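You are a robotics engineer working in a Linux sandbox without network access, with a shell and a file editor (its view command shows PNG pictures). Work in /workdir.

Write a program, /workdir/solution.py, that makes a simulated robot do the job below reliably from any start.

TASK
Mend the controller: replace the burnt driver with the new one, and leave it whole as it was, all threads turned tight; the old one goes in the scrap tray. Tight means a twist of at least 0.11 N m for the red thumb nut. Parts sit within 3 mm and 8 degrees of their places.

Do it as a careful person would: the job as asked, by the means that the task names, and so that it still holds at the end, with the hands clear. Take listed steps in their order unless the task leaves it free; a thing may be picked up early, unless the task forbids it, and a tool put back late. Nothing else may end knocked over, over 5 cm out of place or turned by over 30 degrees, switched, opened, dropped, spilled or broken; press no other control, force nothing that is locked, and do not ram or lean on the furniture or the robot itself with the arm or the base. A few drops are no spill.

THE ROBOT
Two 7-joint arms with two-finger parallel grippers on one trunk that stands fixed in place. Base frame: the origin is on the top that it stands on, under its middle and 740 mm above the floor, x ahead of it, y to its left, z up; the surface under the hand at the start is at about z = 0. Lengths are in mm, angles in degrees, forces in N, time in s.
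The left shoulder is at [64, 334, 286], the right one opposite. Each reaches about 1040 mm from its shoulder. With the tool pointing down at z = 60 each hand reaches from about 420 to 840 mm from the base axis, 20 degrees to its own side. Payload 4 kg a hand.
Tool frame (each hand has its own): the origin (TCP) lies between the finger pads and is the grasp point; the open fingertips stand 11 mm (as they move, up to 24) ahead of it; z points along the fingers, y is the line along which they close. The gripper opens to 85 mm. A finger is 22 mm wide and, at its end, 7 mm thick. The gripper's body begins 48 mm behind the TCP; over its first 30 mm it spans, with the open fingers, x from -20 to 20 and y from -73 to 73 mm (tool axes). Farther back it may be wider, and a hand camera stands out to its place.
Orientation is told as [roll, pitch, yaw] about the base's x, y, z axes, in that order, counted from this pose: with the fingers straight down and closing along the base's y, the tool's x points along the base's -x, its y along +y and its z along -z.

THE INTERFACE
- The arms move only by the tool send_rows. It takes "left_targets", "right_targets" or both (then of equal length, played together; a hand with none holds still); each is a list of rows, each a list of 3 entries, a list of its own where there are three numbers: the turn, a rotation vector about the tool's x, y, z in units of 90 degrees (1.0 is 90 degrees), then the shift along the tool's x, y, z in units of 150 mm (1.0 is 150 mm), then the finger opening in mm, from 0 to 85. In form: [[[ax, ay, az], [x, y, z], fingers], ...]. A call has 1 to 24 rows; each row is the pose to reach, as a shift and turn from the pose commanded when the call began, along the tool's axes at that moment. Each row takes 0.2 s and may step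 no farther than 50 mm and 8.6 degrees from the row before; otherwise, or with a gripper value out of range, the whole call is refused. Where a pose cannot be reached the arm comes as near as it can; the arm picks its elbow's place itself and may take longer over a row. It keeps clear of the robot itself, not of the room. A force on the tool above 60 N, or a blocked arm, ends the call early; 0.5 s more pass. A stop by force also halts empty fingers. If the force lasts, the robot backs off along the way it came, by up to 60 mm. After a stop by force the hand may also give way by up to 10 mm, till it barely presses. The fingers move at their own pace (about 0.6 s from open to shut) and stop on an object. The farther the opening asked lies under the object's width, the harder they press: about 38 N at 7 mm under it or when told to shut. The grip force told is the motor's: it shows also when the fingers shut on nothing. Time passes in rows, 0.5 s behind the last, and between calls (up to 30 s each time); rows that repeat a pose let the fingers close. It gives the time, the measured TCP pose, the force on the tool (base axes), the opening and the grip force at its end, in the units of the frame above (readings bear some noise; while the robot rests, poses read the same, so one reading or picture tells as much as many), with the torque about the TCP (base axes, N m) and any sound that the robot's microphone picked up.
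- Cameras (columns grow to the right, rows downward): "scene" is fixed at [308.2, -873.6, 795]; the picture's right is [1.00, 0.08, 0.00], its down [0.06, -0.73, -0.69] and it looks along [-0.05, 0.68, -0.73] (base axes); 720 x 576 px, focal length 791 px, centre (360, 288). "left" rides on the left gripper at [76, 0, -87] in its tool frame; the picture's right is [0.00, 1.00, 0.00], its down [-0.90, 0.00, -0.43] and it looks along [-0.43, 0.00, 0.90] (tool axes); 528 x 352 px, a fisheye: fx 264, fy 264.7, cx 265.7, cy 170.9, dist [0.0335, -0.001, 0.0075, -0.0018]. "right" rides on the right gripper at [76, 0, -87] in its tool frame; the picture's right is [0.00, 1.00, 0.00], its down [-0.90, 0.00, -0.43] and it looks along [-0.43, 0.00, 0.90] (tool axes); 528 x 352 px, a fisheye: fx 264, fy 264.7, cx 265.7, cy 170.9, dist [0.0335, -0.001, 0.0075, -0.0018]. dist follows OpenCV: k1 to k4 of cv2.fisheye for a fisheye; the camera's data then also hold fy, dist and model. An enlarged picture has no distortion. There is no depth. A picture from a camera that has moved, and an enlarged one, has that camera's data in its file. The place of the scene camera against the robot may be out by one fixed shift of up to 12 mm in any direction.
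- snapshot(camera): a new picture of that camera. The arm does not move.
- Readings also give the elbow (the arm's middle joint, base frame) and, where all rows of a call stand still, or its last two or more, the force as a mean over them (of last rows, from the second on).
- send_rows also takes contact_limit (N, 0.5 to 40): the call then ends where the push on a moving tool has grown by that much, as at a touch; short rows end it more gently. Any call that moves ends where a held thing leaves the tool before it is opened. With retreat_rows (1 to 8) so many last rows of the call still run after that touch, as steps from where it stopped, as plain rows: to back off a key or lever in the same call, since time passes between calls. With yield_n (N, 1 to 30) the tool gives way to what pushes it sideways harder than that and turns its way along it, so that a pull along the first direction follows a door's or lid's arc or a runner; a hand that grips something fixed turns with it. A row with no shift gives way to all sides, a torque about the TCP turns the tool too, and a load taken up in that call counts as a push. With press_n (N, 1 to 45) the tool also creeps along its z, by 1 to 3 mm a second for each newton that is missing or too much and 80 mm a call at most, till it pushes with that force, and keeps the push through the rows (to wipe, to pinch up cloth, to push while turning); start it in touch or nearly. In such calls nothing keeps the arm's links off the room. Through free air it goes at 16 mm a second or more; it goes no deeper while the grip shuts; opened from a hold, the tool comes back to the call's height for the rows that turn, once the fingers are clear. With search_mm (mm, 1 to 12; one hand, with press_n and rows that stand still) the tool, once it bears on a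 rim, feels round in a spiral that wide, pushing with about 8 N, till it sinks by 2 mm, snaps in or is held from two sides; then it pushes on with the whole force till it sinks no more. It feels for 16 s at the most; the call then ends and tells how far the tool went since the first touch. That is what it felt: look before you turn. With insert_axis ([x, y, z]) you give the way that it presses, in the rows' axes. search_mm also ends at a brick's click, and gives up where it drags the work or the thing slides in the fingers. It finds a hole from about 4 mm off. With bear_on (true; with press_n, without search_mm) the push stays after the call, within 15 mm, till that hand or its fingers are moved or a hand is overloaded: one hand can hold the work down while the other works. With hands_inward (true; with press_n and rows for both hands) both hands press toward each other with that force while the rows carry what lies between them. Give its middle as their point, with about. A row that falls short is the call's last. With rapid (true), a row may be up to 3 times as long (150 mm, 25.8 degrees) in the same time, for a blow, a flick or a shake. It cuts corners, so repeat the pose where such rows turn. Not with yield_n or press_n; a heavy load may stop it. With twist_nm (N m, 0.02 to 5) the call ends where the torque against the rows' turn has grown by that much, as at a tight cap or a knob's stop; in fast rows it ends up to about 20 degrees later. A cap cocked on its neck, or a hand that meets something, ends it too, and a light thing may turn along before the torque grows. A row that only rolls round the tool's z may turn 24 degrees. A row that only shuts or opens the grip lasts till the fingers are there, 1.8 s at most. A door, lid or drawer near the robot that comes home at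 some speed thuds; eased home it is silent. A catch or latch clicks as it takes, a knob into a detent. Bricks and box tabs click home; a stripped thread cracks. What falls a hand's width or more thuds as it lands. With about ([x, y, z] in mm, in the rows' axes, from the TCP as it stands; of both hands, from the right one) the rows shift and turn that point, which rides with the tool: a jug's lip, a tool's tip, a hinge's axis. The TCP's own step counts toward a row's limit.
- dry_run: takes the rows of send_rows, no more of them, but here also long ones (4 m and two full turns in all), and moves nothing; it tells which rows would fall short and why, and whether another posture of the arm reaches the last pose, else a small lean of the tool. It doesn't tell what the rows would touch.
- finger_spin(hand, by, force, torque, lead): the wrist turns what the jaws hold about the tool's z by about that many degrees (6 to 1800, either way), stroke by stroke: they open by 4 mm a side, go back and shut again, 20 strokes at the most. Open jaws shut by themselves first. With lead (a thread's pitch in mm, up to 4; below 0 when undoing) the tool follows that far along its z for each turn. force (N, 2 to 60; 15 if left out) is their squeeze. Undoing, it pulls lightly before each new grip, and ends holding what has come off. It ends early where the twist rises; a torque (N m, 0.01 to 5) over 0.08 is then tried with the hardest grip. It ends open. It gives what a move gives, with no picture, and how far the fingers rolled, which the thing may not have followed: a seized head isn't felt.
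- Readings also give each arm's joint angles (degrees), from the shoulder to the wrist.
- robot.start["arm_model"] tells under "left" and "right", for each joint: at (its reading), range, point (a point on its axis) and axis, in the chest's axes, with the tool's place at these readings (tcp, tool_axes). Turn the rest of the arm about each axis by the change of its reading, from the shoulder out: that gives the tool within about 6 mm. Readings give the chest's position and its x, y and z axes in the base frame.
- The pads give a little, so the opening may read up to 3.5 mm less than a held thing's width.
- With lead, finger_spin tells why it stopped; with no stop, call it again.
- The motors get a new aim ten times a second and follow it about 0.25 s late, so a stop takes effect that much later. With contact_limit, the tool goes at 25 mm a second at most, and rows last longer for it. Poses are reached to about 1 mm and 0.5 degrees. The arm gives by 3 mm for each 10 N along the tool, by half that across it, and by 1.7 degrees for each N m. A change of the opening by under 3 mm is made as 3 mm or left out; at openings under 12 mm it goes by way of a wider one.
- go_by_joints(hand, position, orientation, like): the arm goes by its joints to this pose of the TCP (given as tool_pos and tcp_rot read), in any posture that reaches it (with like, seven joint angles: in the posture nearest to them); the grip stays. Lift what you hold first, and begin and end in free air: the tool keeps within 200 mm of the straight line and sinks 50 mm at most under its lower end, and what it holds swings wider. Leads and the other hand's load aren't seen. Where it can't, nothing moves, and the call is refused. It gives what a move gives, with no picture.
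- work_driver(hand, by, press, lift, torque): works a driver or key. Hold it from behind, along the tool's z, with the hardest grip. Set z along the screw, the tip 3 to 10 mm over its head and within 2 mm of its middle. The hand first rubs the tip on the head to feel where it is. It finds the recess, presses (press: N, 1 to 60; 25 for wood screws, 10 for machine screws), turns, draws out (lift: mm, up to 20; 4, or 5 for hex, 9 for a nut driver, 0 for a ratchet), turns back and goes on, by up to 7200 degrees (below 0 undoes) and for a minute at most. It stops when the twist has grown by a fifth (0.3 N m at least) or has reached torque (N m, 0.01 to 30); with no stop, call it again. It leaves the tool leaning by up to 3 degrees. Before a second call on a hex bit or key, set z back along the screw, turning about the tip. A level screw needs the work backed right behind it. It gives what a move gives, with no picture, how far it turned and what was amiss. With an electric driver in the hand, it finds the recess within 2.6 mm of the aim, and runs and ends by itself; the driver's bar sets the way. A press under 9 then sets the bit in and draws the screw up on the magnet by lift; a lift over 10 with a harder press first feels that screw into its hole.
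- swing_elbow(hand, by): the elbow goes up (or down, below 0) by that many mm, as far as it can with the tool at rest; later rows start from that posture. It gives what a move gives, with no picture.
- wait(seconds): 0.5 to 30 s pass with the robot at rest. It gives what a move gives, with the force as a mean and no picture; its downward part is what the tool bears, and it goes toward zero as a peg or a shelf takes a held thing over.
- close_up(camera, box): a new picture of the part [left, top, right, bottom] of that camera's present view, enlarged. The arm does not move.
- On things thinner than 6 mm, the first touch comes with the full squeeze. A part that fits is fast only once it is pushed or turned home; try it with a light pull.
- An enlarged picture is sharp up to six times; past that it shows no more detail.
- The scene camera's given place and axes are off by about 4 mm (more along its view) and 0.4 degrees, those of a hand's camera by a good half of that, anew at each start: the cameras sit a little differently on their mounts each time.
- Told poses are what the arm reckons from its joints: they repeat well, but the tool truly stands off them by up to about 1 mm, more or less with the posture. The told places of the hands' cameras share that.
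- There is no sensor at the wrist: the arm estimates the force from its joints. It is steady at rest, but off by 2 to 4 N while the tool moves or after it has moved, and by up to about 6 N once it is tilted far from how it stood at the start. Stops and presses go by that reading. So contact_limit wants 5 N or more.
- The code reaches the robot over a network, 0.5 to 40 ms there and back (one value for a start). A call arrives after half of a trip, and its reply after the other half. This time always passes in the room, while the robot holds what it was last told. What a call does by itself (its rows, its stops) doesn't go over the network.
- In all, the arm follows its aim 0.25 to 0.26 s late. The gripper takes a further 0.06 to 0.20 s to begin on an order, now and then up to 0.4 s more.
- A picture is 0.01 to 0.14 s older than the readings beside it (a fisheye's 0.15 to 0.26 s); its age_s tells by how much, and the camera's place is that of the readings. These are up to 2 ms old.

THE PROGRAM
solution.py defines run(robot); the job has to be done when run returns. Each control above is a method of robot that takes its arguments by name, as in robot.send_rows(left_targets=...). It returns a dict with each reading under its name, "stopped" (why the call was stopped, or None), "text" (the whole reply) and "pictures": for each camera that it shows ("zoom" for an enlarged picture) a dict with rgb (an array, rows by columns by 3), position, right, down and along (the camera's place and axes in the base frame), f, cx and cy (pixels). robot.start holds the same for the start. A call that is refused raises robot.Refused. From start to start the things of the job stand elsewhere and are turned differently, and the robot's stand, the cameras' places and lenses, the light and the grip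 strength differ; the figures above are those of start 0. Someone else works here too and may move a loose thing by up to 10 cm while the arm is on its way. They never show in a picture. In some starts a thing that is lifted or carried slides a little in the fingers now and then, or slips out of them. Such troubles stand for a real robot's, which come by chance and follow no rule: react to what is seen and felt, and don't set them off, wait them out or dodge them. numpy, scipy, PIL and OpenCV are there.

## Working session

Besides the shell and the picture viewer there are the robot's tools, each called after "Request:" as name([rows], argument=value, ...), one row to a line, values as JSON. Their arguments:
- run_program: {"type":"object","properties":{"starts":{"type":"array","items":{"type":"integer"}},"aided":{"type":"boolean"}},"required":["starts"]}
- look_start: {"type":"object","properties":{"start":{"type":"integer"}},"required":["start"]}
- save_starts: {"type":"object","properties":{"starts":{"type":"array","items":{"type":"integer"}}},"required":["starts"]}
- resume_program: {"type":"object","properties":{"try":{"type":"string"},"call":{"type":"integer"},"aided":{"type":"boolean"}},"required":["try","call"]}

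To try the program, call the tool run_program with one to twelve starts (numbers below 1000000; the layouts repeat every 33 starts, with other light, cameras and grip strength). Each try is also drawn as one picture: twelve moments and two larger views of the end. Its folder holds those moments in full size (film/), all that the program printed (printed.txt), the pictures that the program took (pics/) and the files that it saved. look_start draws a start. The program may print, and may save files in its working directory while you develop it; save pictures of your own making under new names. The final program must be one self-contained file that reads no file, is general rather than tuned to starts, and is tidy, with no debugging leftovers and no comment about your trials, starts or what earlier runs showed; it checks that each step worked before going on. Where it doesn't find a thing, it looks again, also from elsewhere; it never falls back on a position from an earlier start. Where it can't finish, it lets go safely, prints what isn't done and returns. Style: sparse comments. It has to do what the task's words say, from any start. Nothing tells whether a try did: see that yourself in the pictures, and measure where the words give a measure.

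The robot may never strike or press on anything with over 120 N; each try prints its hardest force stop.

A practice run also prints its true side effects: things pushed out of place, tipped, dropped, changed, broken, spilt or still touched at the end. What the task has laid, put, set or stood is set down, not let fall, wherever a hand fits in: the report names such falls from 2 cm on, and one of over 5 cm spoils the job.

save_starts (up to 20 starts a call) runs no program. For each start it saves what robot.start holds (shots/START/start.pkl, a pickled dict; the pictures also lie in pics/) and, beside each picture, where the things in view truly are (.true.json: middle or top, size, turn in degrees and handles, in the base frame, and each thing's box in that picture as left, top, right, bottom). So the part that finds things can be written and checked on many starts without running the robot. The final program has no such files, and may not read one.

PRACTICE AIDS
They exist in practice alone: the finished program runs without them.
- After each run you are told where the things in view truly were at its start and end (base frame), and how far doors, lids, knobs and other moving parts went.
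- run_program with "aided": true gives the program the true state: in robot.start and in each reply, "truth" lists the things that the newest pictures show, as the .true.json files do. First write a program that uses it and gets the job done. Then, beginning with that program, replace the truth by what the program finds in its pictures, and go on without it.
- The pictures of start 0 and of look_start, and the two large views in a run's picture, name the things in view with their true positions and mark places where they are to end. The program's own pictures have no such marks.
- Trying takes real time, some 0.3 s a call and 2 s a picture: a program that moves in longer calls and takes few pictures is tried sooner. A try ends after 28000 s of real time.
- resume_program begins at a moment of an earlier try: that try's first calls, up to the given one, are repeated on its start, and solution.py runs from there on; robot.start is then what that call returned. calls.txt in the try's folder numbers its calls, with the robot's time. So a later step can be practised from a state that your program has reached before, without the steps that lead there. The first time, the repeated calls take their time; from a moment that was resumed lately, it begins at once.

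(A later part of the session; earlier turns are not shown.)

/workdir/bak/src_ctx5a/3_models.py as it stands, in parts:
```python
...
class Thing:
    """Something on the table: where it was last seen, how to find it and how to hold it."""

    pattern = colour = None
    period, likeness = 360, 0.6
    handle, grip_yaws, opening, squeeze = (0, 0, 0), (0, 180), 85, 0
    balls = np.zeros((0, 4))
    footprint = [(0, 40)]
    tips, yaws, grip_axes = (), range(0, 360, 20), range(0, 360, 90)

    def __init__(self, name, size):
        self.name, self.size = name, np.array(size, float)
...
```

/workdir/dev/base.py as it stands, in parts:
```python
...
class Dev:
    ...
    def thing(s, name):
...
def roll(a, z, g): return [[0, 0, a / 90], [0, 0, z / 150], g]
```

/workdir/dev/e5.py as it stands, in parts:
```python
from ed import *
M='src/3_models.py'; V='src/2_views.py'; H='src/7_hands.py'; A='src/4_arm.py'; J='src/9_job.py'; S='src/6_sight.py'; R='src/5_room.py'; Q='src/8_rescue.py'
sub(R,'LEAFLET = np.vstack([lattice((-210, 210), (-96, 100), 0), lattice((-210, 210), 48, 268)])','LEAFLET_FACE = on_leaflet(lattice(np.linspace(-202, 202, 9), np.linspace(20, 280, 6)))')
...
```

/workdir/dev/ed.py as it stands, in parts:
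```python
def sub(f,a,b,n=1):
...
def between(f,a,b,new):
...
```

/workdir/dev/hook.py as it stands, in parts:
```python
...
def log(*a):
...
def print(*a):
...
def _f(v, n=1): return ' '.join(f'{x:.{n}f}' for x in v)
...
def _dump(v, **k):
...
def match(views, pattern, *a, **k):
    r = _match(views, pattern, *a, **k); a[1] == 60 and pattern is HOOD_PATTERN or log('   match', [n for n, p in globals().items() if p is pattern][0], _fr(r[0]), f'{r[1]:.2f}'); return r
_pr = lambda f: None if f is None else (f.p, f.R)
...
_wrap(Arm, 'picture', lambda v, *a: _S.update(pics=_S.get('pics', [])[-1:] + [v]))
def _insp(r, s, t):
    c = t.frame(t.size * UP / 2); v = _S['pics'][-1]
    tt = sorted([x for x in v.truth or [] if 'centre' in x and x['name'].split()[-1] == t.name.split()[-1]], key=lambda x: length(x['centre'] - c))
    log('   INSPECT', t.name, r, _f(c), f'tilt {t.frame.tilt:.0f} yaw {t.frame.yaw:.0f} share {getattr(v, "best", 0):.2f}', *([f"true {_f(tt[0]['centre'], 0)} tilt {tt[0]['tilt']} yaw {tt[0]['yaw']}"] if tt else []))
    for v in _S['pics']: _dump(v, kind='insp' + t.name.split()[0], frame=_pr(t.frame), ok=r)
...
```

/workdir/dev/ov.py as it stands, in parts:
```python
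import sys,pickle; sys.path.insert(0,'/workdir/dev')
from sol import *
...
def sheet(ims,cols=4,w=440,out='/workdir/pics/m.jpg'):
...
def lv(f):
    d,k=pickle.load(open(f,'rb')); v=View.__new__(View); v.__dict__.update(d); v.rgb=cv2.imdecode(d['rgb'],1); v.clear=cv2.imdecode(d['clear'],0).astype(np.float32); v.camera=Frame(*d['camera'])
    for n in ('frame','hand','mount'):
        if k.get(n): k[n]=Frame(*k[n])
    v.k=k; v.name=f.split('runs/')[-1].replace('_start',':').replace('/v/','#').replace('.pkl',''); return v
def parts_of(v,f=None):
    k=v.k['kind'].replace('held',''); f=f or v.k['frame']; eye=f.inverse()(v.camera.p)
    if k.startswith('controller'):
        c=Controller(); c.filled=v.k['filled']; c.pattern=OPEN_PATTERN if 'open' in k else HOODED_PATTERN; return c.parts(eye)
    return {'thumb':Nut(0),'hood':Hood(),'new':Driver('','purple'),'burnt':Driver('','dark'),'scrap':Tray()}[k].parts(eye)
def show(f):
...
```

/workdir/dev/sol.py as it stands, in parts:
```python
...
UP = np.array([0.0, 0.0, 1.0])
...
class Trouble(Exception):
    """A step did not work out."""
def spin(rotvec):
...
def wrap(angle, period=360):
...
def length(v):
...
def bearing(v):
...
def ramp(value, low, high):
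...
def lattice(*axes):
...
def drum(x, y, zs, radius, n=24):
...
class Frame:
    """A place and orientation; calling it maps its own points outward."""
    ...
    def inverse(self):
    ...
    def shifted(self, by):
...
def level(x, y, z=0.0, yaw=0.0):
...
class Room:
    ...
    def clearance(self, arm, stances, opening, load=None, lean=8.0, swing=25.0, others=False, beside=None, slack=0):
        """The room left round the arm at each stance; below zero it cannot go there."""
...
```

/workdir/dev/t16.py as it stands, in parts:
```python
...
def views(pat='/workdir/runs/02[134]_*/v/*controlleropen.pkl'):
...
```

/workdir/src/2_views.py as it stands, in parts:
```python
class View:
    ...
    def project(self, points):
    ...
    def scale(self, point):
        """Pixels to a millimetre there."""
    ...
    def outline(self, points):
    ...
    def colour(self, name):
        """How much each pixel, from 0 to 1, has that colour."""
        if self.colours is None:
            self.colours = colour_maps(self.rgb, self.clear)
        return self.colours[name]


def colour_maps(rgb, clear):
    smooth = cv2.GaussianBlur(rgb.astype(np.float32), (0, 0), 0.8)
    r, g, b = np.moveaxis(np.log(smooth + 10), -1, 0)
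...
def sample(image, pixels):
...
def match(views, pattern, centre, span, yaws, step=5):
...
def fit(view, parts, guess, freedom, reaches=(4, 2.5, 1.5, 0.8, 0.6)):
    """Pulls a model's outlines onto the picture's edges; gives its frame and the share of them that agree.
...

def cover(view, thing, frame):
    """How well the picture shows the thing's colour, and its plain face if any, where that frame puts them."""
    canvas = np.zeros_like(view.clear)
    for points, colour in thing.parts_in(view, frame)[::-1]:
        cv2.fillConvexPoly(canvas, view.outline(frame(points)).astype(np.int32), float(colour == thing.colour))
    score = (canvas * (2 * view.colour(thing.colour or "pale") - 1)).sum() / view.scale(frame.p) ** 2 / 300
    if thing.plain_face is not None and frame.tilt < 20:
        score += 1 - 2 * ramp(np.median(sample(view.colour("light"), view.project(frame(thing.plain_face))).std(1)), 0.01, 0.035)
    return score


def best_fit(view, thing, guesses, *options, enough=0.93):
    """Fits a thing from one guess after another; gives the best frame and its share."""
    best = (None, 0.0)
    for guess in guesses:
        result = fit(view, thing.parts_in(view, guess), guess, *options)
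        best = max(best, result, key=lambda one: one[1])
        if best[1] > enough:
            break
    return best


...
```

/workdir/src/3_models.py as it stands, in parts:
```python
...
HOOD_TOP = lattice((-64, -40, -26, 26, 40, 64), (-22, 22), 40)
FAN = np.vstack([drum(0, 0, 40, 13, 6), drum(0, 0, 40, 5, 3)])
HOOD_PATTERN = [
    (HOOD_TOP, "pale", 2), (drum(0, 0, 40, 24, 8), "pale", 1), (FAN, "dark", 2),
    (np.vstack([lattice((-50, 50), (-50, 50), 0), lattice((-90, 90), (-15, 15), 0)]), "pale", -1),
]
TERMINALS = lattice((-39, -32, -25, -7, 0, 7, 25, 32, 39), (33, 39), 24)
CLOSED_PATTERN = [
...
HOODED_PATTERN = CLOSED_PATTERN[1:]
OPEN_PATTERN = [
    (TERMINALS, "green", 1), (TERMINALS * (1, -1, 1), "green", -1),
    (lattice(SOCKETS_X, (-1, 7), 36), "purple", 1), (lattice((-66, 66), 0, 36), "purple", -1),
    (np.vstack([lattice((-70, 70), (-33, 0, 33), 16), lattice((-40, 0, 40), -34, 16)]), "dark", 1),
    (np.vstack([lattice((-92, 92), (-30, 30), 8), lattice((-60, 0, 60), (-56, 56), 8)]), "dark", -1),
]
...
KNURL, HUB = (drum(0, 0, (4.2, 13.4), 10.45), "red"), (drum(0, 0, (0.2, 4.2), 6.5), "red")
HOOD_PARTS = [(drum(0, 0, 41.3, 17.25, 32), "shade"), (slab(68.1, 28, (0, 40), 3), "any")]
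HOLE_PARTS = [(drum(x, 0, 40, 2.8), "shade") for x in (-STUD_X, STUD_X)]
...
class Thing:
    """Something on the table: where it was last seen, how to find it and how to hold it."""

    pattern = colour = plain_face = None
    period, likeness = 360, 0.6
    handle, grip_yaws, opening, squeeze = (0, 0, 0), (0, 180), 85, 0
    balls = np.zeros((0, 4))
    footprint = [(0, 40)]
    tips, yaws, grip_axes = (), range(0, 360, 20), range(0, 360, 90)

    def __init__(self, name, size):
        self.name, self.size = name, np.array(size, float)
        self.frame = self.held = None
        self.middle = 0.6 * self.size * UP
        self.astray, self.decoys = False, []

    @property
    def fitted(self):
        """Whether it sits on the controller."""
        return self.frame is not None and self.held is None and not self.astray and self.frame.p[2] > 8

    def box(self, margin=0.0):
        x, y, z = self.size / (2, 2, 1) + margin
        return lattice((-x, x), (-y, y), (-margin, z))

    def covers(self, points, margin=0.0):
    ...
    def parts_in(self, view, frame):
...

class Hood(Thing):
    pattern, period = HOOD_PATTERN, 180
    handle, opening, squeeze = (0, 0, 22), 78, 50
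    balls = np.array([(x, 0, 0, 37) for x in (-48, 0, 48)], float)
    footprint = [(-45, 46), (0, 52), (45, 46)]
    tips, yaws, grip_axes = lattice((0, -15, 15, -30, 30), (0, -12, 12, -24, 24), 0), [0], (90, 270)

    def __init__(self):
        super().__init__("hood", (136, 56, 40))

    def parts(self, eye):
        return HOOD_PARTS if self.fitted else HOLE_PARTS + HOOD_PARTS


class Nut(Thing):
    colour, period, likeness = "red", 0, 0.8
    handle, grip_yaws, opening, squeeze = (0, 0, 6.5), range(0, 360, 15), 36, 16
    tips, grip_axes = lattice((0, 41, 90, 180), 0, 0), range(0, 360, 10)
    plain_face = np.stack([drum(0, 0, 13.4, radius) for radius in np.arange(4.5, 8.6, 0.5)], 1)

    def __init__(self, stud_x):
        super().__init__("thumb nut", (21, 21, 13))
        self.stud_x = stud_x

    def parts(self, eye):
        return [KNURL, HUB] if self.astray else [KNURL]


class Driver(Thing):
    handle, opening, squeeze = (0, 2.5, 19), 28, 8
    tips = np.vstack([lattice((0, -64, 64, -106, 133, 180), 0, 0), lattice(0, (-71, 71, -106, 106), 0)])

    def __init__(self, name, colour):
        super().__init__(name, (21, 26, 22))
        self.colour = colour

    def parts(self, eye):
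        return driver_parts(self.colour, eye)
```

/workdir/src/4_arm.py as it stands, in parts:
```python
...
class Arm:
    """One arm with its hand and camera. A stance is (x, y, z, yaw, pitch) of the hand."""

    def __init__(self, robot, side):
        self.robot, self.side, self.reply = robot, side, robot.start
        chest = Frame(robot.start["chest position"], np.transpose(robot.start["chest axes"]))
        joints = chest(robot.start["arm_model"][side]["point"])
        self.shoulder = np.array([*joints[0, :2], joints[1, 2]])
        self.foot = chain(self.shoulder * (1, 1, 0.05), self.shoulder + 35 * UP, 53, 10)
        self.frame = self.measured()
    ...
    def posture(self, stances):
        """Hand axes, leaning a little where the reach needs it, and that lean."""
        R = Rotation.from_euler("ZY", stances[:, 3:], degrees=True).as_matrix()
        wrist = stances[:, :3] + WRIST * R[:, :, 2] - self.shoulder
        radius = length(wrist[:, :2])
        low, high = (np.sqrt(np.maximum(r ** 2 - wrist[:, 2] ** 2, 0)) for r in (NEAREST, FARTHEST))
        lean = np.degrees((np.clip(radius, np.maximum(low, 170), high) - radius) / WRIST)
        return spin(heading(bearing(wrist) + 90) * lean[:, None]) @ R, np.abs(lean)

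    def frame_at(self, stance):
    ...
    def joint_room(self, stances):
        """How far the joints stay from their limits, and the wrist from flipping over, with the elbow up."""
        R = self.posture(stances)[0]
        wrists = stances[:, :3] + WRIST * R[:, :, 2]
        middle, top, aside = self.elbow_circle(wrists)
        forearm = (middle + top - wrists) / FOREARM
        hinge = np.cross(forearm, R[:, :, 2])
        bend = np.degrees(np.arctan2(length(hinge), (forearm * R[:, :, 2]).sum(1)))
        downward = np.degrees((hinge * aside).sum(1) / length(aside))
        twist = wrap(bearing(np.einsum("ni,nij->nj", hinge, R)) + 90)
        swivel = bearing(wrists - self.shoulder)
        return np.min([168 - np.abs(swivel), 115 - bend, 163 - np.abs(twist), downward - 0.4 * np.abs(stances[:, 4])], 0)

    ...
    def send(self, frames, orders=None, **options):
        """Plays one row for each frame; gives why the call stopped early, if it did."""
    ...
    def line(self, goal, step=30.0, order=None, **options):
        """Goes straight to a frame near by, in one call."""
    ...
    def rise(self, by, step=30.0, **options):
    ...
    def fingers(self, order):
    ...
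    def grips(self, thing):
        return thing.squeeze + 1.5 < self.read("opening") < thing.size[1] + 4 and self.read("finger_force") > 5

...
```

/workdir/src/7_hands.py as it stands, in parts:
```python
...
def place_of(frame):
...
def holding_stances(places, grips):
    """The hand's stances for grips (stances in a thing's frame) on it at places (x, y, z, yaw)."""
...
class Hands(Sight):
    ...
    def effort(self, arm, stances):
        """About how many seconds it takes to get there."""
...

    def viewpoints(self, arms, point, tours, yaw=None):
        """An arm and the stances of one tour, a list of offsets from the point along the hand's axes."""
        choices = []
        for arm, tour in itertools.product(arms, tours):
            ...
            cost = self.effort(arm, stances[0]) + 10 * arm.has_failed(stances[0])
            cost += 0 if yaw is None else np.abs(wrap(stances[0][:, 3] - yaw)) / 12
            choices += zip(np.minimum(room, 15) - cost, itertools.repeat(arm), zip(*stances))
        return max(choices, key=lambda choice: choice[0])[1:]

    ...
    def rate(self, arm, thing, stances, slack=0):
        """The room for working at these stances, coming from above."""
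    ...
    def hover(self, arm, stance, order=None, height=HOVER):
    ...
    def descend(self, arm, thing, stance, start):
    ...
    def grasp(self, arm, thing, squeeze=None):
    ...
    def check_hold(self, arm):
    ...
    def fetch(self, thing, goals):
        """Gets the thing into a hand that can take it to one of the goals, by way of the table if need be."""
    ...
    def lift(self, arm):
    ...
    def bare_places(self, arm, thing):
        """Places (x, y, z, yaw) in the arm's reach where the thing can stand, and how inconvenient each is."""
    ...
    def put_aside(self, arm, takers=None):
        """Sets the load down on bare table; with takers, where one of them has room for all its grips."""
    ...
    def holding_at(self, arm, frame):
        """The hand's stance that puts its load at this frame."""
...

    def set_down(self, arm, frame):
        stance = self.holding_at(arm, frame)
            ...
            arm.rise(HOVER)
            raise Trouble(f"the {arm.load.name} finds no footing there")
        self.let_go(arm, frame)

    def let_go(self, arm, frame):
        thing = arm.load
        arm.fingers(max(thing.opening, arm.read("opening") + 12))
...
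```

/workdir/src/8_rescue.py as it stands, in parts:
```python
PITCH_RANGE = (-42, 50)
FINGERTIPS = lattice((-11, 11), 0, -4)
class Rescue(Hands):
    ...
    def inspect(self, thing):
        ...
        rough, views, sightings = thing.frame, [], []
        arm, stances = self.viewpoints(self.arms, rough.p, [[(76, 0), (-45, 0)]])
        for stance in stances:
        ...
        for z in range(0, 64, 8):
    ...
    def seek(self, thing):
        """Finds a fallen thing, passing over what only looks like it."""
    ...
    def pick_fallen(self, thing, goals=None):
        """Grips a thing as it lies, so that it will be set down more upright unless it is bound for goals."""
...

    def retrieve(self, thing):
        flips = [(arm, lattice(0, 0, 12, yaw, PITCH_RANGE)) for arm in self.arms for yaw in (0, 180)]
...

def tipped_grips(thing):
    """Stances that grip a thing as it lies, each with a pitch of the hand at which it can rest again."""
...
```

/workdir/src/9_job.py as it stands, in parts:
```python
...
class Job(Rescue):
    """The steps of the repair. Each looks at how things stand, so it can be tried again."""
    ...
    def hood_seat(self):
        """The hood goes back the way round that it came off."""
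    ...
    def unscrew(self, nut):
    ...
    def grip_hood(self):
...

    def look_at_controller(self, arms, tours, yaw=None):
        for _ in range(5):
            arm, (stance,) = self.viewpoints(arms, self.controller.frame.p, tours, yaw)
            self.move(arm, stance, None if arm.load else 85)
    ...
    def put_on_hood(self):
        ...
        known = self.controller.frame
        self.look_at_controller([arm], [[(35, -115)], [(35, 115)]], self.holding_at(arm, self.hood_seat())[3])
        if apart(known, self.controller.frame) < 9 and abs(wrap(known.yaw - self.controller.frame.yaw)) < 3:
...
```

View /workdir/pics/m.jpg

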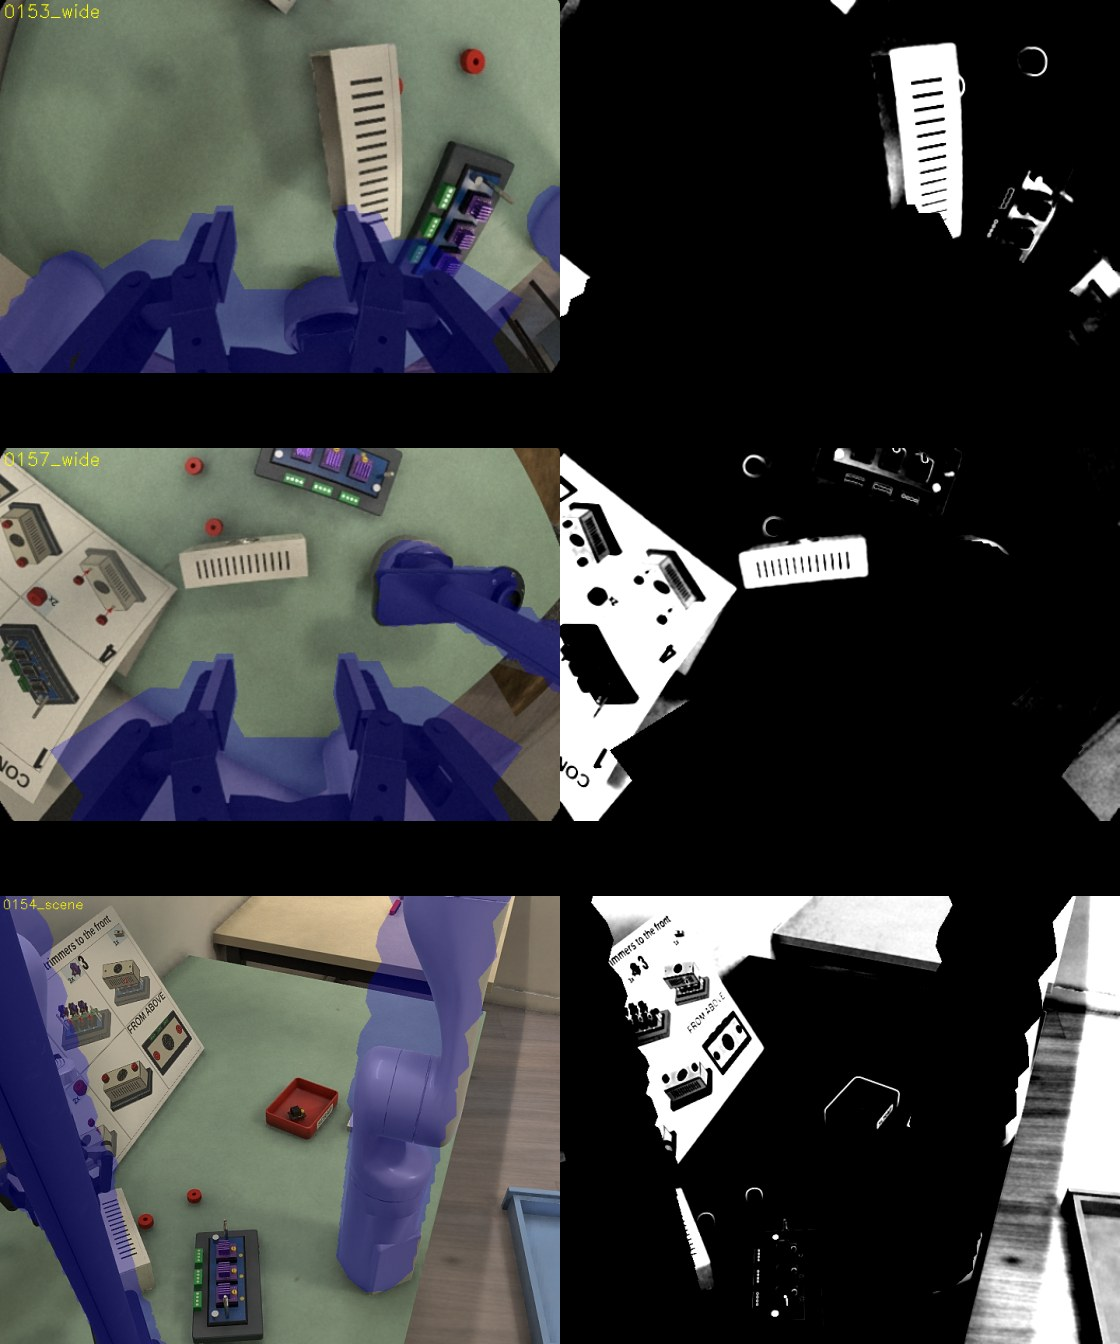

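```bash
cd /workdir && cp -r src bak/src_ctx6a && cat > dev/e9.py <<'E'
from ed import *
# views: cover moves to the things
between('src/2_views.py','def cover(view, thing, frame):','def best_fit','')
sub('src/3_models.py','TERMINALS = ','''FALLEN_HOOD_PATTERN = [
    (lattice((-63, -50, -30, 30, 50, 63), (-16, 16), 44), "pale", 1),
    (np.vstack([lattice((-50, 0, 50), (-50, -36, 36, 50), 36), lattice((-90, -76, 76, 90), (-15, 15), 36)]), "pale", -1),
]
TERMINALS = ''')
sub('src/3_models.py','HOOD_PARTS = ','NUT_FACE = np.stack([drum(0, 0, 13.4, radius) for radius in np.arange(4.5, 8.6, 0.5)], 1)\nHOOD_PARTS = ')
sub('src/3_models.py','    pattern = colour = plain_face = None','    pattern = colour = None')
sub('src/3_models.py','''    @property
    def corners(self):''','''    def evidence(self, view, frame):
        """How much the picture, apart from its edges, speaks for the thing lying at that frame."""
        canvas = np.zeros_like(view.clear)
        for points, colour in self.parts_in(view, frame)[::-1]:
            cv2.fillConvexPoly(canvas, view.outline(frame(points)).astype(np.int32), float(colour == self.colour))
        return (canvas * (2 * view.colour(self.colour) - 1)).sum() / view.scale(frame.p) ** 2 / 300

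    @property
    def corners(self):''')
between('src/3_models.py','class Hood(Thing):','class Driver(Thing):','''class Hood(Thing):
    period = 180
    handle, opening, squeeze = (0, 0, 22), 78, 50
    balls = np.array([(x, 0, 0, 37) for x in (-48, 0, 48)], float)
    footprint = [(-45, 46), (0, 52), (45, 46)]
    tips, yaws, grip_axes = lattice((0, -20, 20, -40, 40, -65, 65, -90, 90), (0, -12, 12, -24, 24), 0), [0], (90, 270)

    def __init__(self):
        super().__init__("hood", (136, 56, 40))

    @property
    def pattern(self):
        return FALLEN_HOOD_PATTERN if self.astray else HOOD_PATTERN

    def parts(self, eye):
        if eye[2] < 55:
            return HOOD_PARTS[1:]
        return HOOD_PARTS if self.fitted else HOLE_PARTS + HOOD_PARTS

    def evidence(self, view, frame):
        if len(self.parts_in(view, frame)) == 1:
            return 0
        fan, top = (np.median(view.read("light", frame(points))) for points in (FAN, HOOD_TOP))
        return ramp(top - fan, 0.1, 0.5) - 0.5


class Nut(Thing):
    colour, period, likeness = "red", 0, 0.8
    handle, grip_yaws, opening, squeeze = (0, 0, 6.5), range(0, 360, 15), 36, 16
    tips, grip_axes = lattice((0, 41, 90, 180), 0, 0), range(0, 360, 10)

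    def __init__(self, stud_x):
        super().__init__("thumb nut", (21, 21, 13))
        self.stud_x = stud_x

    def parts(self, eye):
        return [KNURL, HUB] if self.astray else [KNURL]

    def evidence(self, view, frame):
        """Its upper face is plain, while the lower one shows the hub."""
        uneven = np.median(view.read("light", frame(NUT_FACE)).std(1))
        return super().evidence(view, frame) + (frame.tilt < 20) * (1 - 2 * ramp(uneven, 0.01, 0.035))


''')
sub('src/2_views.py','''        return self.colours[name]
''','''        return self.colours[name]

    def read(self, name, points):
        return sample(self.colour(name), self.project(points))
''')
sub('src/4_arm.py','A stance is (x, y, z, yaw, pitch) of the hand.','A stance is (x, y, z, yaw, pitch) of the hand, and may add a roll.')
sub('src/4_arm.py','Rotation.from_euler("ZY", stances[:, 3:], degrees=True)','Rotation.from_euler("ZYX"[:stances.shape[1] - 3], stances[:, 3:], degrees=True)')
sub('src/4_arm.py','''        downward = np.degrees((hinge * aside).sum(1) / length(aside))
''','''        downward = np.degrees((hinge * aside).sum(1) / length(aside)) - 0.4 * length(stances[:, 4:])
''')
sub('src/4_arm.py','downward - 0.4 * np.abs(stances[:, 4])], 0)','downward], 0)')
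sub('src/4_arm.py','''        return thing.squeeze + 1.5 < self.read("opening") < thing.size[1] + 4 and self.read("finger_force") > 5''',
'''        least = min(self.order, thing.squeeze) + 1.5
        return least < self.read("opening") < thing.size[1] + 4 and self.read("finger_force") > 5''')
between('src/8_rescue.py','    def retrieve(self, thing):','def tipped_grips','''    def roll_over(self, hood):
        """Takes the hood, lying on its side, to bare table and tips it over its lower rim toward its open side."""
        lying = level(*hood.frame(20 * UP) - 28 * UP, bearing(hood.frame.R[:, 2]) + 90)
        rim = level(0, 20)
        arc = [rim @ Frame((0, 0, 0), spin((-angle, 0, 0))) @ rim.inverse() for angle in np.linspace(0, ROLL, 16)]
        choices = []
        for arm, side in itertools.product(self.arms, (1, -1)):
            grip = (0, 0, 45, 90 - 90 * side, 0)
            stance = holding_stances(place_of(lying), grip)
            places, cost = self.bare_places(arm, hood)
            places = holding_stances(places, (0, -28, 0, 0, 0))[:, :4]
            rolled = holding_stances(places, (*arc[-1](grip[:3]), *grip[3:]))
            rolled = np.column_stack([rolled, np.full(len(places), -side * ROLL)])
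            room = np.minimum(self.rate(arm, hood, holding_stances(places, grip)), self.rate(arm, hood, stance))
            room = np.minimum(room, self.room.clearance(arm, rolled, 60, lean=2.5, beside=hood))
            scores = np.minimum(room, 20) - cost - self.effort(arm, stance) / 3 - 100 * (room <= 0)
            choices.append((scores.max(), arm, stance[0], level(*places[scores.argmax()])))
        score, arm, stance, place = max(choices, key=lambda choice: choice[0])
        if score < -70:
            raise Trouble("there is no room to turn the hood over")
        self.hover(arm, stance, hood.opening)
        self.descend(arm, hood, stance, 24)
        self.grasp(arm, hood, 34)
        hood.held = arm.frame.inverse() @ lying
        self.rest_on(arm, place)
        start = place.inverse() @ arm.frame.shifted(2 * UP)
        frames = [place @ step @ start for step in arc]
        arm.send(frames)
        arm.fingers(56)
        hood.frame, hood.held, arm.load = place @ level(0, 48), None, None
        arm.line(arm.frame.shifted(24 * place.R[:, 1]), 4)
        arm.rise(70)
        arm.line(Frame(arm.frame.p, frames[0].R))

    def retrieve(self, thing):
        flips = [(arm, lattice(0, 0, 12, yaw, PITCH_RANGE)) for arm in self.arms for yaw in (0, 180)]
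        for _ in range(8):
            self.seek(thing)
            frame = thing.frame
            others = [other for other in self.things if other is not thing and other.frame]
            free = not any(other.covers(frame.p) or thing.covers(other.frame.p) for other in others)
            if free and frame.tilt < 4 and frame.p[2] < 5:
                thing.frame, thing.astray, thing.decoys = level(*frame.p[:2], 0, frame.yaw), False, []
                return
            if thing is self.hood and frame.tilt > 50:
                self.roll_over(thing)
            else:
                self.put_aside(self.pick_fallen(thing), flips if frame.tilt > 35 else None)
        raise Trouble(f"the {thing.name} cannot be stood up again")


def lie_of(thing, views, place):
    """Tries every way that a thing can lie on a place; gives the best frame and its share in the first view."""
    flat = place.p[2] == 0 and not thing.pattern
    lean, results = 0 if flat else 6, []
    for tip, yaw in itertools.product(thing.tips, thing.yaws):
        R = spin((place.yaw + yaw) * UP) @ Rotation.from_euler("xyz", tip, degrees=True).as_matrix()
        frame = Frame(place(thing.middle) - R @ thing.middle, R)
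        lowest = frame(thing.corners)[:, 2].min()
        frame = frame.shifted(-lowest * UP) if flat or lowest < 0 else frame
        for view in views * 2 if thing.pattern else ():
            frame, _ = fit(view, thing.parts_in(view, frame), frame, (5, 5, 4, 5, 5, 5), (10, 6))
        first, share = fit(views[0], thing.parts_in(views[0], frame), frame, (4, 4, 0.05, lean, lean, 10))
        second, more = fit(views[1], thing.parts_in(views[1], first), first, (0.5, 0.5, 3, lean, lean, 2))
        score = share + more + thing.evidence(views[0], first) + thing.evidence(views[1], second)
        results.append((score, first if flat else second, share))
    return max(results, key=lambda result: result[0])[1:]


''')
sub('src/8_rescue.py','PITCH_RANGE = (-42, 50)','PITCH_RANGE, ROLL = (-42, 50), 60')
sub('src/8_rescue.py','''        arm, stances = self.viewpoints(self.arms, rough.p, [[(76, 0), (-45, 0)]])''','''        across = (rough.yaw - 90, rough.yaw + 90) if thing is self.hood else ()
        arm, stances = self.viewpoints(self.arms, rough.p, [[(76, 0), (-45, 0)]], across)''')
sub('src/7_hands.py','def viewpoints(self, arms, point, tours, yaw=None):','def viewpoints(self, arms, point, tours, yaws=()):')
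sub('src/7_hands.py','''            cost += 0 if yaw is None else np.abs(wrap(stances[0][:, 3] - yaw)) / 12''','''            cost += np.min([np.abs(wrap(stances[0][:, 3] - yaw)) for yaw in yaws] or [0], 0) / 12''')
sub('src/7_hands.py','''    def set_down(self, arm, frame):''','''    def rest_on(self, arm, frame):''')
sub('src/7_hands.py','''finds no footing there")
        self.let_go(arm, frame)''','''finds no footing there")

    def set_down(self, arm, frame):
        self.rest_on(arm, frame)
        self.let_go(arm, frame)''')
sub('src/9_job.py','def look_at_controller(self, arms, tours, yaw=None):','def look_at_controller(self, arms, tours, yaws=()):')
sub('src/9_job.py','self.controller.frame.p, tours, yaw)','self.controller.frame.p, tours, yaws)')
sub('src/9_job.py','self.holding_at(arm, self.hood_seat())[3])','[self.holding_at(arm, self.hood_seat())[3]])')
E
cd dev && python3 e9.py && cat > hooddrops.py <<'E'
def _steps(s):
    rng = np.random.default_rng(int(abs(s.arms[0].frame.p[0]) * 10) + 1); hood = s.hood
    def drop():
        s.controller.pattern = HOODED_PATTERN if hood.fitted else OPEN_PATTERN
        if hood.fitted:
            arm = s.grip_hood(); s.lift(arm); over = True
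        else:
            over = rng.random() < 0.4
            arm = s.fetch(hood, dict.fromkeys(s.arms, place_of(s.hood_seat())) if over else None)
            if over: s.hover(arm, s.holding_at(arm, s.hood_seat()), height=72)
        arm.rise(110 - arm.frame.p[2] if over else rng.uniform(50, 80))
        st = arm.stance
        if over: arm.line(arm.frame @ level(*rng.normal(size=2) * 14, 0, rng.normal() * 10))
        else:
            rolls = np.array([-1, 1]) * rng.uniform(40, 55); room = s.room.clearance(arm, np.array([np.r_[st, r] for r in rolls]), 85)
            if room.max() > 5: arm.line(arm.frame @ Frame((0, 0, 0), spin((rolls[room.argmax()], 0, 0))))
        log('PRINT drop', over); arm.fingers(85); arm.send([arm.frame] * 3); arm.rise(30); arm.line(arm.frame_at(st + (0, 0, 30, 0, 0)))
        try: s.check_hold(arm)
        except Trouble: pass
    return [('survey', s.survey)] + [('off', lambda: s.unscrew(s.nuts[0])), ('off', lambda: s.unscrew(s.nuts[1]))] + [('drop', drop)] * 6 + [('end', lambda: 0)]
Job.steps = _steps
E
python3 - <<'E'
import sys; sys.path.insert(0,'/workdir/dev')
from ed import *
between('dev/hook.py','def _insp(r, s, t):',None,'''_lie = lie_of
def lie_of(t, views, place):
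    t0 = time.process_time(); f, share = _lie(t, views, place); c = f(t.size * UP / 2)
    tt = sorted([x for v in views for x in v.truth or [] if 'centre' in x and x['name'].split()[-1] == t.name.split()[-1]], key=lambda x: length(x['centre'] - c))
    log('   INSPECT', t.name, _f(c), f'tilt {f.tilt:.0f} yaw {f.yaw:.0f} share {share:.2f} cpu {time.process_time() - t0:.0f}', *([f"true {_f(tt[0]['centre'], 0)} tilt {tt[0]['tilt']} yaw {tt[0]['yaw']}"] if tt else []))
    for v in views: _dump(v, kind='insp' + t.name.split()[0], frame=_pr(f), place=_pr(place))
    return f, share
''')
sub('dev/hook.py',"a[1] == 60 and pattern is HOOD_PATTERN","a[1] == 60 and pattern is FALLEN_HOOD_PATTERN")
sub('dev/ov.py',"k=v.k['kind'].replace('held','')","k=v.k['kind'].replace('held','').replace('insp','')")
sub('dev/ov.py',"('frame','hand','mount')","('frame','hand','mount','place')")
E
cd .. && python3 dev/build.py hook hooddrops && python3 -c "import solution" && cd dev && cat > t27.py <<'E'
from ov import *
h=Hood(); h.astray=True
vs=[lv(f'/workdir/runs/029_start44/v/{n}.pkl') for n in ('0157_wide','0153_wide','0154_scene')]
for v in vs:
    f,s=match([v],FALLEN_HOOD_PATTERN,(196,22,0),250,np.arange(-90,91,8)); print(f.p,f.yaw,s)
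f,s=match(vs[:1],FALLEN_HOOD_PATTERN,(196,22,8),250,np.arange(-90,91,8))
t=time.time(); g,s=lie_of(h,vs[:2],f); print(g(20*UP),g.R[:,2],s,time.time()-t)
E
python3 t27.py; cat ins.sh
```

```text
[206. -28.   0.] 8.881784197001252e-16 0.9980098009109497
[206.  -39.5   0. ] 6.000000000000002 0.8411526083946228
[ 456.5 -114.5    0. ] -59.00000000000001 0.5966570973396301
[202.21 -31.21  36.99] [ 0.02 -1.   -0.05] 0.8695652173913043 6.320293426513672
for s in "$@"; do echo "== $s"; awk '/^#/{n=$1} /INSPECT/{print n,$0} /PRINT|=====/{print n,$0}' /workdir/runs/$s/log.txt | sed -E 's/ +INSPECT [a-z ]+(True|False) /\1 /; s/True/ /; s/(\.[0-9]) / /g; s/ yaw -?[0-9.]+//g; s/ share//; s/tilt /t/g; s/PRINT [a-z ]*: the//; s/=====//' | head -${N:-40} | tr '\n' ';'; echo; done
```

Request:
run_program(starts=[44,2,8,13,24,28], aided=true)

```text
start 44: the program ran to its end; ended at 461 s after 211 calls; force stops 0; side effects: none; picture: runs/030_start44/film.png
truly, at the start (base frame, mm): plotter controller middle [101.0, -138.0, 33.0], turned -20.0 degrees; fan hood middle [101.0, -138.0, 36.0], turned -20.0 degrees; driver middle [306.0, -275.0, 11.0], turned -89.0 degrees; red thumb nut middle [48.0, -119.0, 63.0], turned -20.0 degrees; red thumb nut middle [153.0, -157.0, 63.0], turned -20.0 degrees; scrap tray top [366.0, -371.0, 4.0], turned -54.0 degrees; leaflet middle [521.0, -66.0, 133.0], turned -43.0 degrees; spares holder middle [325.0, -474.0, 6.0], turned -45.0 degrees; scrap tray middle [366.0, -371.0, 14.0], turned -54.0 degrees
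truly, at the end (base frame, mm): plotter controller middle [101.0, -138.0, 33.0], turned -20.0 degrees; fan hood middle [19.0, -216.0, 20.0], turned -13.0 degrees; driver middle [71.0, -127.0, 34.0], turned -20.0 degrees; driver middle [131.0, -149.0, 34.0], turned -20.0 degrees; driver middle [306.0, -275.0, 11.0], turned -89.0 degrees; red thumb nut middle [257.0, -145.0, 7.0], turned 149.0 degrees; red thumb nut middle [240.0, -55.0, 7.0], turned 121.0 degrees; burnt driver middle [101.0, -138.0, 34.0], turned -20.0 degrees; scrap tray top [366.0, -371.0, 4.0], turned -54.0 degrees; leaflet middle [521.0, -66.0, 133.0], turned -43.0 degrees; spares holder middle [325.0, -474.0, 6.0], turned -45.0 degrees; scrap tray middle [366.0, -371.0, 14.0], turned -54.0 degrees
drop: there is no room to turn the hood over
drop: there is no room to turn the hood over
drop: there is no room to turn the hood over
drop: the hood cannot be made out
drop: the fingers missed the hood
drop: there is no room to turn the hood over
Not done: drop; drop; drop; drop; drop; end

start 2: the program ran to its end; ended at 452 s after 203 calls; force stops 0; side effects: none; picture: runs/030_start2/film.png
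truly, at the start (base frame, mm): plotter controller middle [297.0, 413.0, 33.0], turned -115.0 degrees; fan hood middle [297.0, 413.0, 36.0], turned -115.0 degrees; driver middle [250.0, 174.0, 11.0], turned -141.0 degrees; red thumb nut middle [321.0, 463.0, 63.0], turned -115.0 degrees; red thumb nut middle [273.0, 362.0, 63.0], turned -115.0 degrees; scrap tray top [156.0, 125.0, 4.0], turned 115.0 degrees; leaflet middle [388.0, 79.0, 133.0], turned -130.0 degrees; scrap tray middle [156.0, 125.0, 14.0], turned 115.0 degrees
truly, at the end (base frame, mm): plotter controller middle [296.0, 412.0, 33.0], turned -115.0 degrees; fan hood middle [289.0, 433.0, 45.0], turned -116.0 degrees; driver middle [250.0, 174.0, 11.0], turned -141.0 degrees; red thumb nut middle [438.0, 431.0, 7.0], turned 4.0 degrees; red thumb nut middle [384.0, 325.0, 7.0], turned -1.0 degrees; scrap tray top [156.0, 125.0, 4.0], turned 115.0 degrees; leaflet middle [388.0, 79.0, 133.0], turned -130.0 degrees
drop: the fingers missed the hood
drop: the fingers missed the hood
drop: the fingers missed the hood
drop: the fingers missed the hood
drop: the fingers missed the hood
drop: the fingers missed the hood
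Not done: drop; drop; drop; drop; drop; end

start 8: the program ran to its end; ended at 494 s after 250 calls; force stops 0; side effects: ctl hood on the floor; picture: runs/030_start8/film.png
truly, at the start (base frame, mm): plotter controller middle [143.0, -44.0, 33.0], turned 104.0 degrees; fan hood middle [143.0, -44.0, 36.0], turned 104.0 degrees; driver middle [225.0, 201.0, 11.0], turned -91.0 degrees; red thumb nut middle [156.0, -98.0, 63.0], turned 104.0 degrees; red thumb nut middle [129.0, 10.0, 63.0], turned 104.0 degrees; scrap tray top [55.0, 150.0, 4.0], turned 2.0 degrees; spares holder middle [155.0, 215.0, 6.0], turned 90.0 degrees
truly, at the end (base frame, mm): plotter controller middle [143.0, -47.0, 33.0], turned 103.0 degrees; fan hood middle [664.0, 240.0, -720.0], turned -116.0 degrees; driver middle [151.0, -78.0, 34.0], turned 103.0 degrees; driver middle [136.0, -16.0, 34.0], turned 103.0 degrees; driver middle [225.0, 201.0, 11.0], turned -91.0 degrees; red thumb nut middle [241.0, 91.0, 7.0], turned -117.0 degrees; red thumb nut middle [298.0, 18.0, 11.0], turned -104.0 degrees; burnt driver middle [143.0, -47.0, 34.0], turned 103.0 degrees; scrap tray top [55.0, 150.0, 4.0], turned 2.0 degrees
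drop: there is no room to turn the hood over
drop: the fingers missed the hood
drop: the fingers missed the hood
drop: the fingers missed the hood
drop: the hood cannot be made out
drop: the hood cannot be made out
Not done: drop; drop; drop; drop; drop; end

start 13: the program ran to its end; ended at 420 s after 200 calls; force stops 0; side effects: none; picture: runs/030_start13/film.png
truly, at the start (base frame, mm): plotter controller middle [263.0, 233.0, 33.0], turned -81.0 degrees; fan hood middle [263.0, 233.0, 36.0], turned -81.0 degrees; driver middle [150.0, 268.0, 11.0], turned -115.0 degrees; red thumb nut middle [255.0, 289.0, 63.0], turned -81.0 degrees; red thumb nut middle [272.0, 178.0, 63.0], turned -81.0 degrees; scrap tray top [196.0, -17.0, 4.0], turned -172.0 degrees; leaflet middle [494.0, 161.0, 133.0], turned -84.0 degrees; scrap tray middle [196.0, -17.0, 14.0], turned -172.0 degrees; spares holder middle [95.0, -65.0, 6.0], turned -90.0 degrees
truly, at the end (base frame, mm): plotter controller middle [265.0, 233.0, 33.0], turned -80.0 degrees; fan hood middle [248.0, 250.0, 45.0], turned -82.0 degrees; driver middle [150.0, 268.0, 11.0], turned -115.0 degrees; red thumb nut middle [329.0, 91.0, 7.0], turned 42.0 degrees; red thumb nut middle [168.0, 127.0, 7.0], turned 63.0 degrees; scrap tray top [196.0, -17.0, 4.0], turned -172.0 degrees; scrap tray middle [196.0, -17.0, 14.0], turned -172.0 degrees; spares holder middle [95.0, -65.0, 6.0], turned -90.0 degrees
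drop: the fingers missed the hood
drop: the fingers missed the hood
drop: the fingers missed the hood
drop: the fingers missed the hood
drop: the fingers missed the hood
drop: the fingers missed the hood
Not done: drop; drop; drop; drop; drop; end

start 24: the program ran to its end; ended at 509 s after 265 calls; force stops 0; side effects: none; picture: runs/030_start24/film.png
truly, at the start (base frame, mm): plotter controller middle [194.0, -109.0, 33.0], turned -46.0 degrees; fan hood middle [194.0, -109.0, 36.0], turned -46.0 degrees; driver middle [312.0, -574.0, 11.0], turned 58.0 degrees; red thumb nut middle [155.0, -69.0, 63.0], turned -46.0 degrees; red thumb nut middle [233.0, -150.0, 63.0], turned -46.0 degrees; scrap tray top [238.0, -320.0, 4.0], turned -109.0 degrees; leaflet middle [334.0, 7.0, 133.0], turned -46.0 degrees; spares holder middle [325.0, -474.0, 6.0], turned -45.0 degrees; scrap tray middle [238.0, -320.0, 14.0], turned -109.0 degrees
truly, at the end (base frame, mm): plotter controller middle [193.0, -109.0, 33.0], turned -46.0 degrees; fan hood middle [80.0, -174.0, 20.0], turned 141.0 degrees; driver middle [171.0, -86.0, 34.0], turned -46.0 degrees; driver middle [216.0, -132.0, 34.0], turned -46.0 degrees; driver middle [312.0, -574.0, 11.0], turned 58.0 degrees; red thumb nut middle [312.0, -197.0, 7.0], turned 54.0 degrees; red thumb nut middle [366.0, -270.0, 7.0], turned 101.0 degrees; burnt driver middle [193.0, -109.0, 34.0], turned -46.0 degrees; scrap tray top [238.0, -320.0, 4.0], turned -109.0 degrees; scrap tray middle [238.0, -320.0, 14.0], turned -109.0 degrees; leaflet middle [334.0, 7.0, 133.0], turned -46.0 degrees; spares holder middle [325.0, -474.0, 6.0], turned -45.0 degrees
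drop: there is no room to turn the hood over
The controller is mended.

start 28: the program ran to its end; ended at 428 s after 194 calls; force stops 0; side effects: none; picture: runs/030_start28/film.png
truly, at the start (base frame, mm): plotter controller middle [123.0, -90.0, 33.0], turned 2.0 degrees; fan hood middle [123.0, -90.0, 36.0], turned 2.0 degrees; driver middle [316.0, -368.0, 11.0], turned -159.0 degrees; red thumb nut middle [68.0, -92.0, 63.0], turned 2.0 degrees; red thumb nut middle [179.0, -88.0, 63.0], turned 2.0 degrees; scrap tray top [283.0, -247.0, 4.0], turned -16.0 degrees; leaflet middle [378.0, 44.0, 133.0], turned -47.0 degrees; scrap tray middle [283.0, -247.0, 14.0], turned -16.0 degrees; spares holder middle [254.0, -403.0, 6.0], turned -45.0 degrees
truly, at the end (base frame, mm): plotter controller middle [123.0, -90.0, 33.0], turned 2.0 degrees; fan hood middle [143.0, 14.0, 20.0], turned 8.0 degrees; driver middle [91.0, -91.0, 34.0], turned 2.0 degrees; driver middle [155.0, -89.0, 34.0], turned 2.0 degrees; driver middle [316.0, -368.0, 11.0], turned -159.0 degrees; red thumb nut middle [276.0, -127.0, 7.0], turned 165.0 degrees; red thumb nut middle [259.0, -55.0, 7.0], turned 148.0 degrees; burnt driver middle [123.0, -90.0, 34.0], turned 2.0 degrees; scrap tray top [283.0, -247.0, 4.0], turned -16.0 degrees; leaflet middle [378.0, 44.0, 133.0], turned -47.0 degrees; scrap tray middle [283.0, -247.0, 14.0], turned -16.0 degrees
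drop: the left arm cannot get out of the way
drop: there is no room to turn the hood over
drop: there is no room to turn the hood over
drop: there is no room to turn the hood over
drop: there is no room to turn the hood over
drop: the fingers missed the hood
Not done: drop; drop; drop; drop; drop; end
```

```bash
cd /workdir && cat > dev/ins.sh <<'E'
for s in "$@"; do echo "== $s"; awk '/^#/{n=$1} /INSPECT/{print n,$0} /PRINT/{print n,$0}' /workdir/runs/$s/log.txt | sed -E 's/ +INSPECT [a-z ]+/ /; s/(\.[0-9]) / /g; s/ share//; s/tilt /t/g; s/yaw /y/g; s/PRINT [a-z ]*: the//; s/=====//' | head -${N:-40} | tr '\n' ';'; echo; done
E
bash dev/ins.sh 030_start{44,2,8,13,24,28}; python3 - <<'E'
import glob,sys
sys.path.insert(0,'dev')
from ov import *
fs=[]
for s in (44,2,8,13,24,28): fs+=sorted(glob.glob(f'runs/030_start{s}/v/*insp*'))[:2]
sheet([show(f) for f in fs],4,340)
E
```

```text
== 030_start44
#101 PRINT drop True;#113 16 -223 11 t90 y-13 0.85 cpu 4 true 19 -216 20 t180 y-13.0;#113 re is no room to turn the hood over;#121 19 -218 16 t90 y168 0.88 cpu 4 true 19 -216 20 t180 y-13.0;#121 re is no room to turn the hood over;#136 -172 -303 47 t104 y-58 0.00 cpu 5 true 19 -216 20 t180 y-13.0;#149 15 -211 32 t83 y173 0.65 cpu 5 true 19 -216 20 t180 y-13.0;#149 re is no room to turn the hood over;#163 10 -170 69 t99 y149 0.24 cpu 5 true 19 -216 20 t180 y-13.0;#176 369 -17 44 t44 y140 0.34 cpu 5 true 19 -216 20 t180 y-13.0;#191 335 -476 -13 t74 y135 0.36 cpu 5 true 19 -216 20 t180 y-13.0;#191  hood cannot be made out;#197 292 -523 43 t74 y-141 0.49 cpu 5 true 19 -216 20 t180 y-13.0;#203  fingers missed the hood;#210 338 -471 -16 t117 y136 0.78 cpu 5 true 19 -216 20 t180 y-13.0;#210 re is no room to turn the hood over;#211 PRINT Not done: drop; drop; drop; drop; drop; end;
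== 030_start2
#109 PRINT drop True;#120 288 434 47 t18 y67 0.75 cpu 5 true 290 434 45 t20 y-112.0;#127  fingers missed the hood;#135 289 434 47 t20 y67 0.89 cpu 5 true 289 434 45 t20 y-113.0;#142  fingers missed the hood;#150 288 432 45 t20 y65 0.93 cpu 5 true 288 434 45 t21 y-115.0;#157  fingers missed the hood;#165 288 432 45 t21 y65 0.93 cpu 5 true 289 433 45 t21 y-116.0;#172  fingers missed the hood;#180 288 432 45 t21 y64 0.93 cpu 5 true 289 433 45 t21 y-116.0;#187  fingers missed the hood;#195 288 432 45 t21 y64 0.93 cpu 5 true 289 433 45 t21 y-116.0;#202  fingers missed the hood;#203 PRINT Not done: drop; drop; drop; drop; drop; end;
== 030_start8
#104 PRINT drop True;#114 157 230 54 t89 y-93 0.60 cpu 5 true 664 240 -720 t180 y-116.0;#114 re is no room to turn the hood over;#120 217 196 73 t87 y2 0.57 cpu 5 true 664 240 -720 t180 y-116.0;#126  fingers missed the hood;#132 212 225 34 t105 y-153 0.39 cpu 5 true 664 240 -720 t180 y-116.0;#198 211 778 21 t111 y-3 0.47 cpu 5 true 664 240 -720 t180 y-116.0;#205  fingers missed the hood;#212 -23 761 36 t104 y1 0.95 cpu 5 true 664 240 -720 t180 y-116.0;#219  fingers missed the hood;#231 250 1131 62 t81 y91 0.22 cpu 5 true 664 240 -720 t180 y-116.0;#237  hood cannot be made out;#249 118 1082 40 t100 y0 0.24 cpu 5 true 664 240 -720 t180 y-116.0;#249  hood cannot be made out;#250 PRINT Not done: drop; drop; drop; drop; drop; end;
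== 030_start13
#106 PRINT drop True;#117 247 246 45 t22 y-81 0.92 cpu 5 true 247 246 45 t22 y-81.0;#124  fingers missed the hood;#132 247 247 46 t22 y-81 0.93 cpu 6 true 248 247 45 t22 y-81.0;#139  fingers missed the hood;#147 249 247 47 t23 y-82 0.82 cpu 5 true 248 248 45 t22 y-82.0;#154  fingers missed the hood;#162 249 247 45 t23 y-82 0.93 cpu 6 true 249 248 46 t23 y-83.0;#169  fingers missed the hood;#177 249 248 45 t23 y-82 0.92 cpu 5 true 248 249 45 t23 y-82.0;#184  fingers missed the hood;#192 248 249 46 t23 y-82 0.92 cpu 6 true 248 249 45 t23 y-82.0;#199  fingers missed the hood;#200 PRINT Not done: drop; drop; drop; drop; drop; end;
== 030_start24
#116 PRINT drop True;#127 180 -99 48 t5 y-48 0.96 cpu 5 true 179 -100 47 t5 y-48.0;#146 42 -143 19 t0 y120 0.97 cpu 5 true 41 -144 20 t0 y-61.0;#154 PRINT drop False;#165 40 -144 19 t1 y120 0.99 cpu 5 true 41 -144 20 t0 y-60.0;#173 PRINT drop False;#184 39 -143 20 t0 y120 0.97 cpu 5 true 40 -144 20 t0 y-60.0;#197 PRINT drop True;#207 439 -154 55 t97 y36 0.64 cpu 5 true 180 -86 51 t12 y143.0;#207 re is no room to turn the hood over;#213 180 -87 52 t14 y-37 0.97 cpu 5 true 180 -86 51 t12 y143.0;#231 86 -174 19 t1 y-40 0.98 cpu 5 true 84 -173 20 t0 y140.0;#238 PRINT drop False;#248 83 -174 19 t1 y-35 0.93 cpu 5 true 82 -173 20 t0 y145.0;#255 PRINT drop False;#265 82 -174 20 t1 y-39 0.99 cpu 5 true 80 -174 20 t0 y141.0;#265 PRINT The controller is mended.;
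== 030_start28
#104 PRINT drop True;#114 188 24 48 t52 y10 0.31 cpu 4 true 143 14 20 t180 y8.0;#133  left arm cannot get out of the way;#147 143 18 24 t117 y-172 0.76 cpu 5 true 143 14 20 t180 y8.0;#147 re is no room to turn the hood over;#157 138 3 56 t121 y-175 0.54 cpu 5 true 143 14 20 t180 y8.0;#157 re is no room to turn the hood over;#165 139 19 22 t86 y-174 0.71 cpu 5 true 143 14 20 t180 y8.0;#165 re is no room to turn the hood over;#174 145 11 18 t97 y-167 0.63 cpu 5 true 143 14 20 t180 y8.0;#174 re is no room to turn the hood over;#186 176 24 97 t100 y-175 0.54 cpu 5 true 143 14 20 t180 y8.0;#193  fingers missed the hood;#194 PRINT Not done: drop; drop; drop; drop; drop; end;
```

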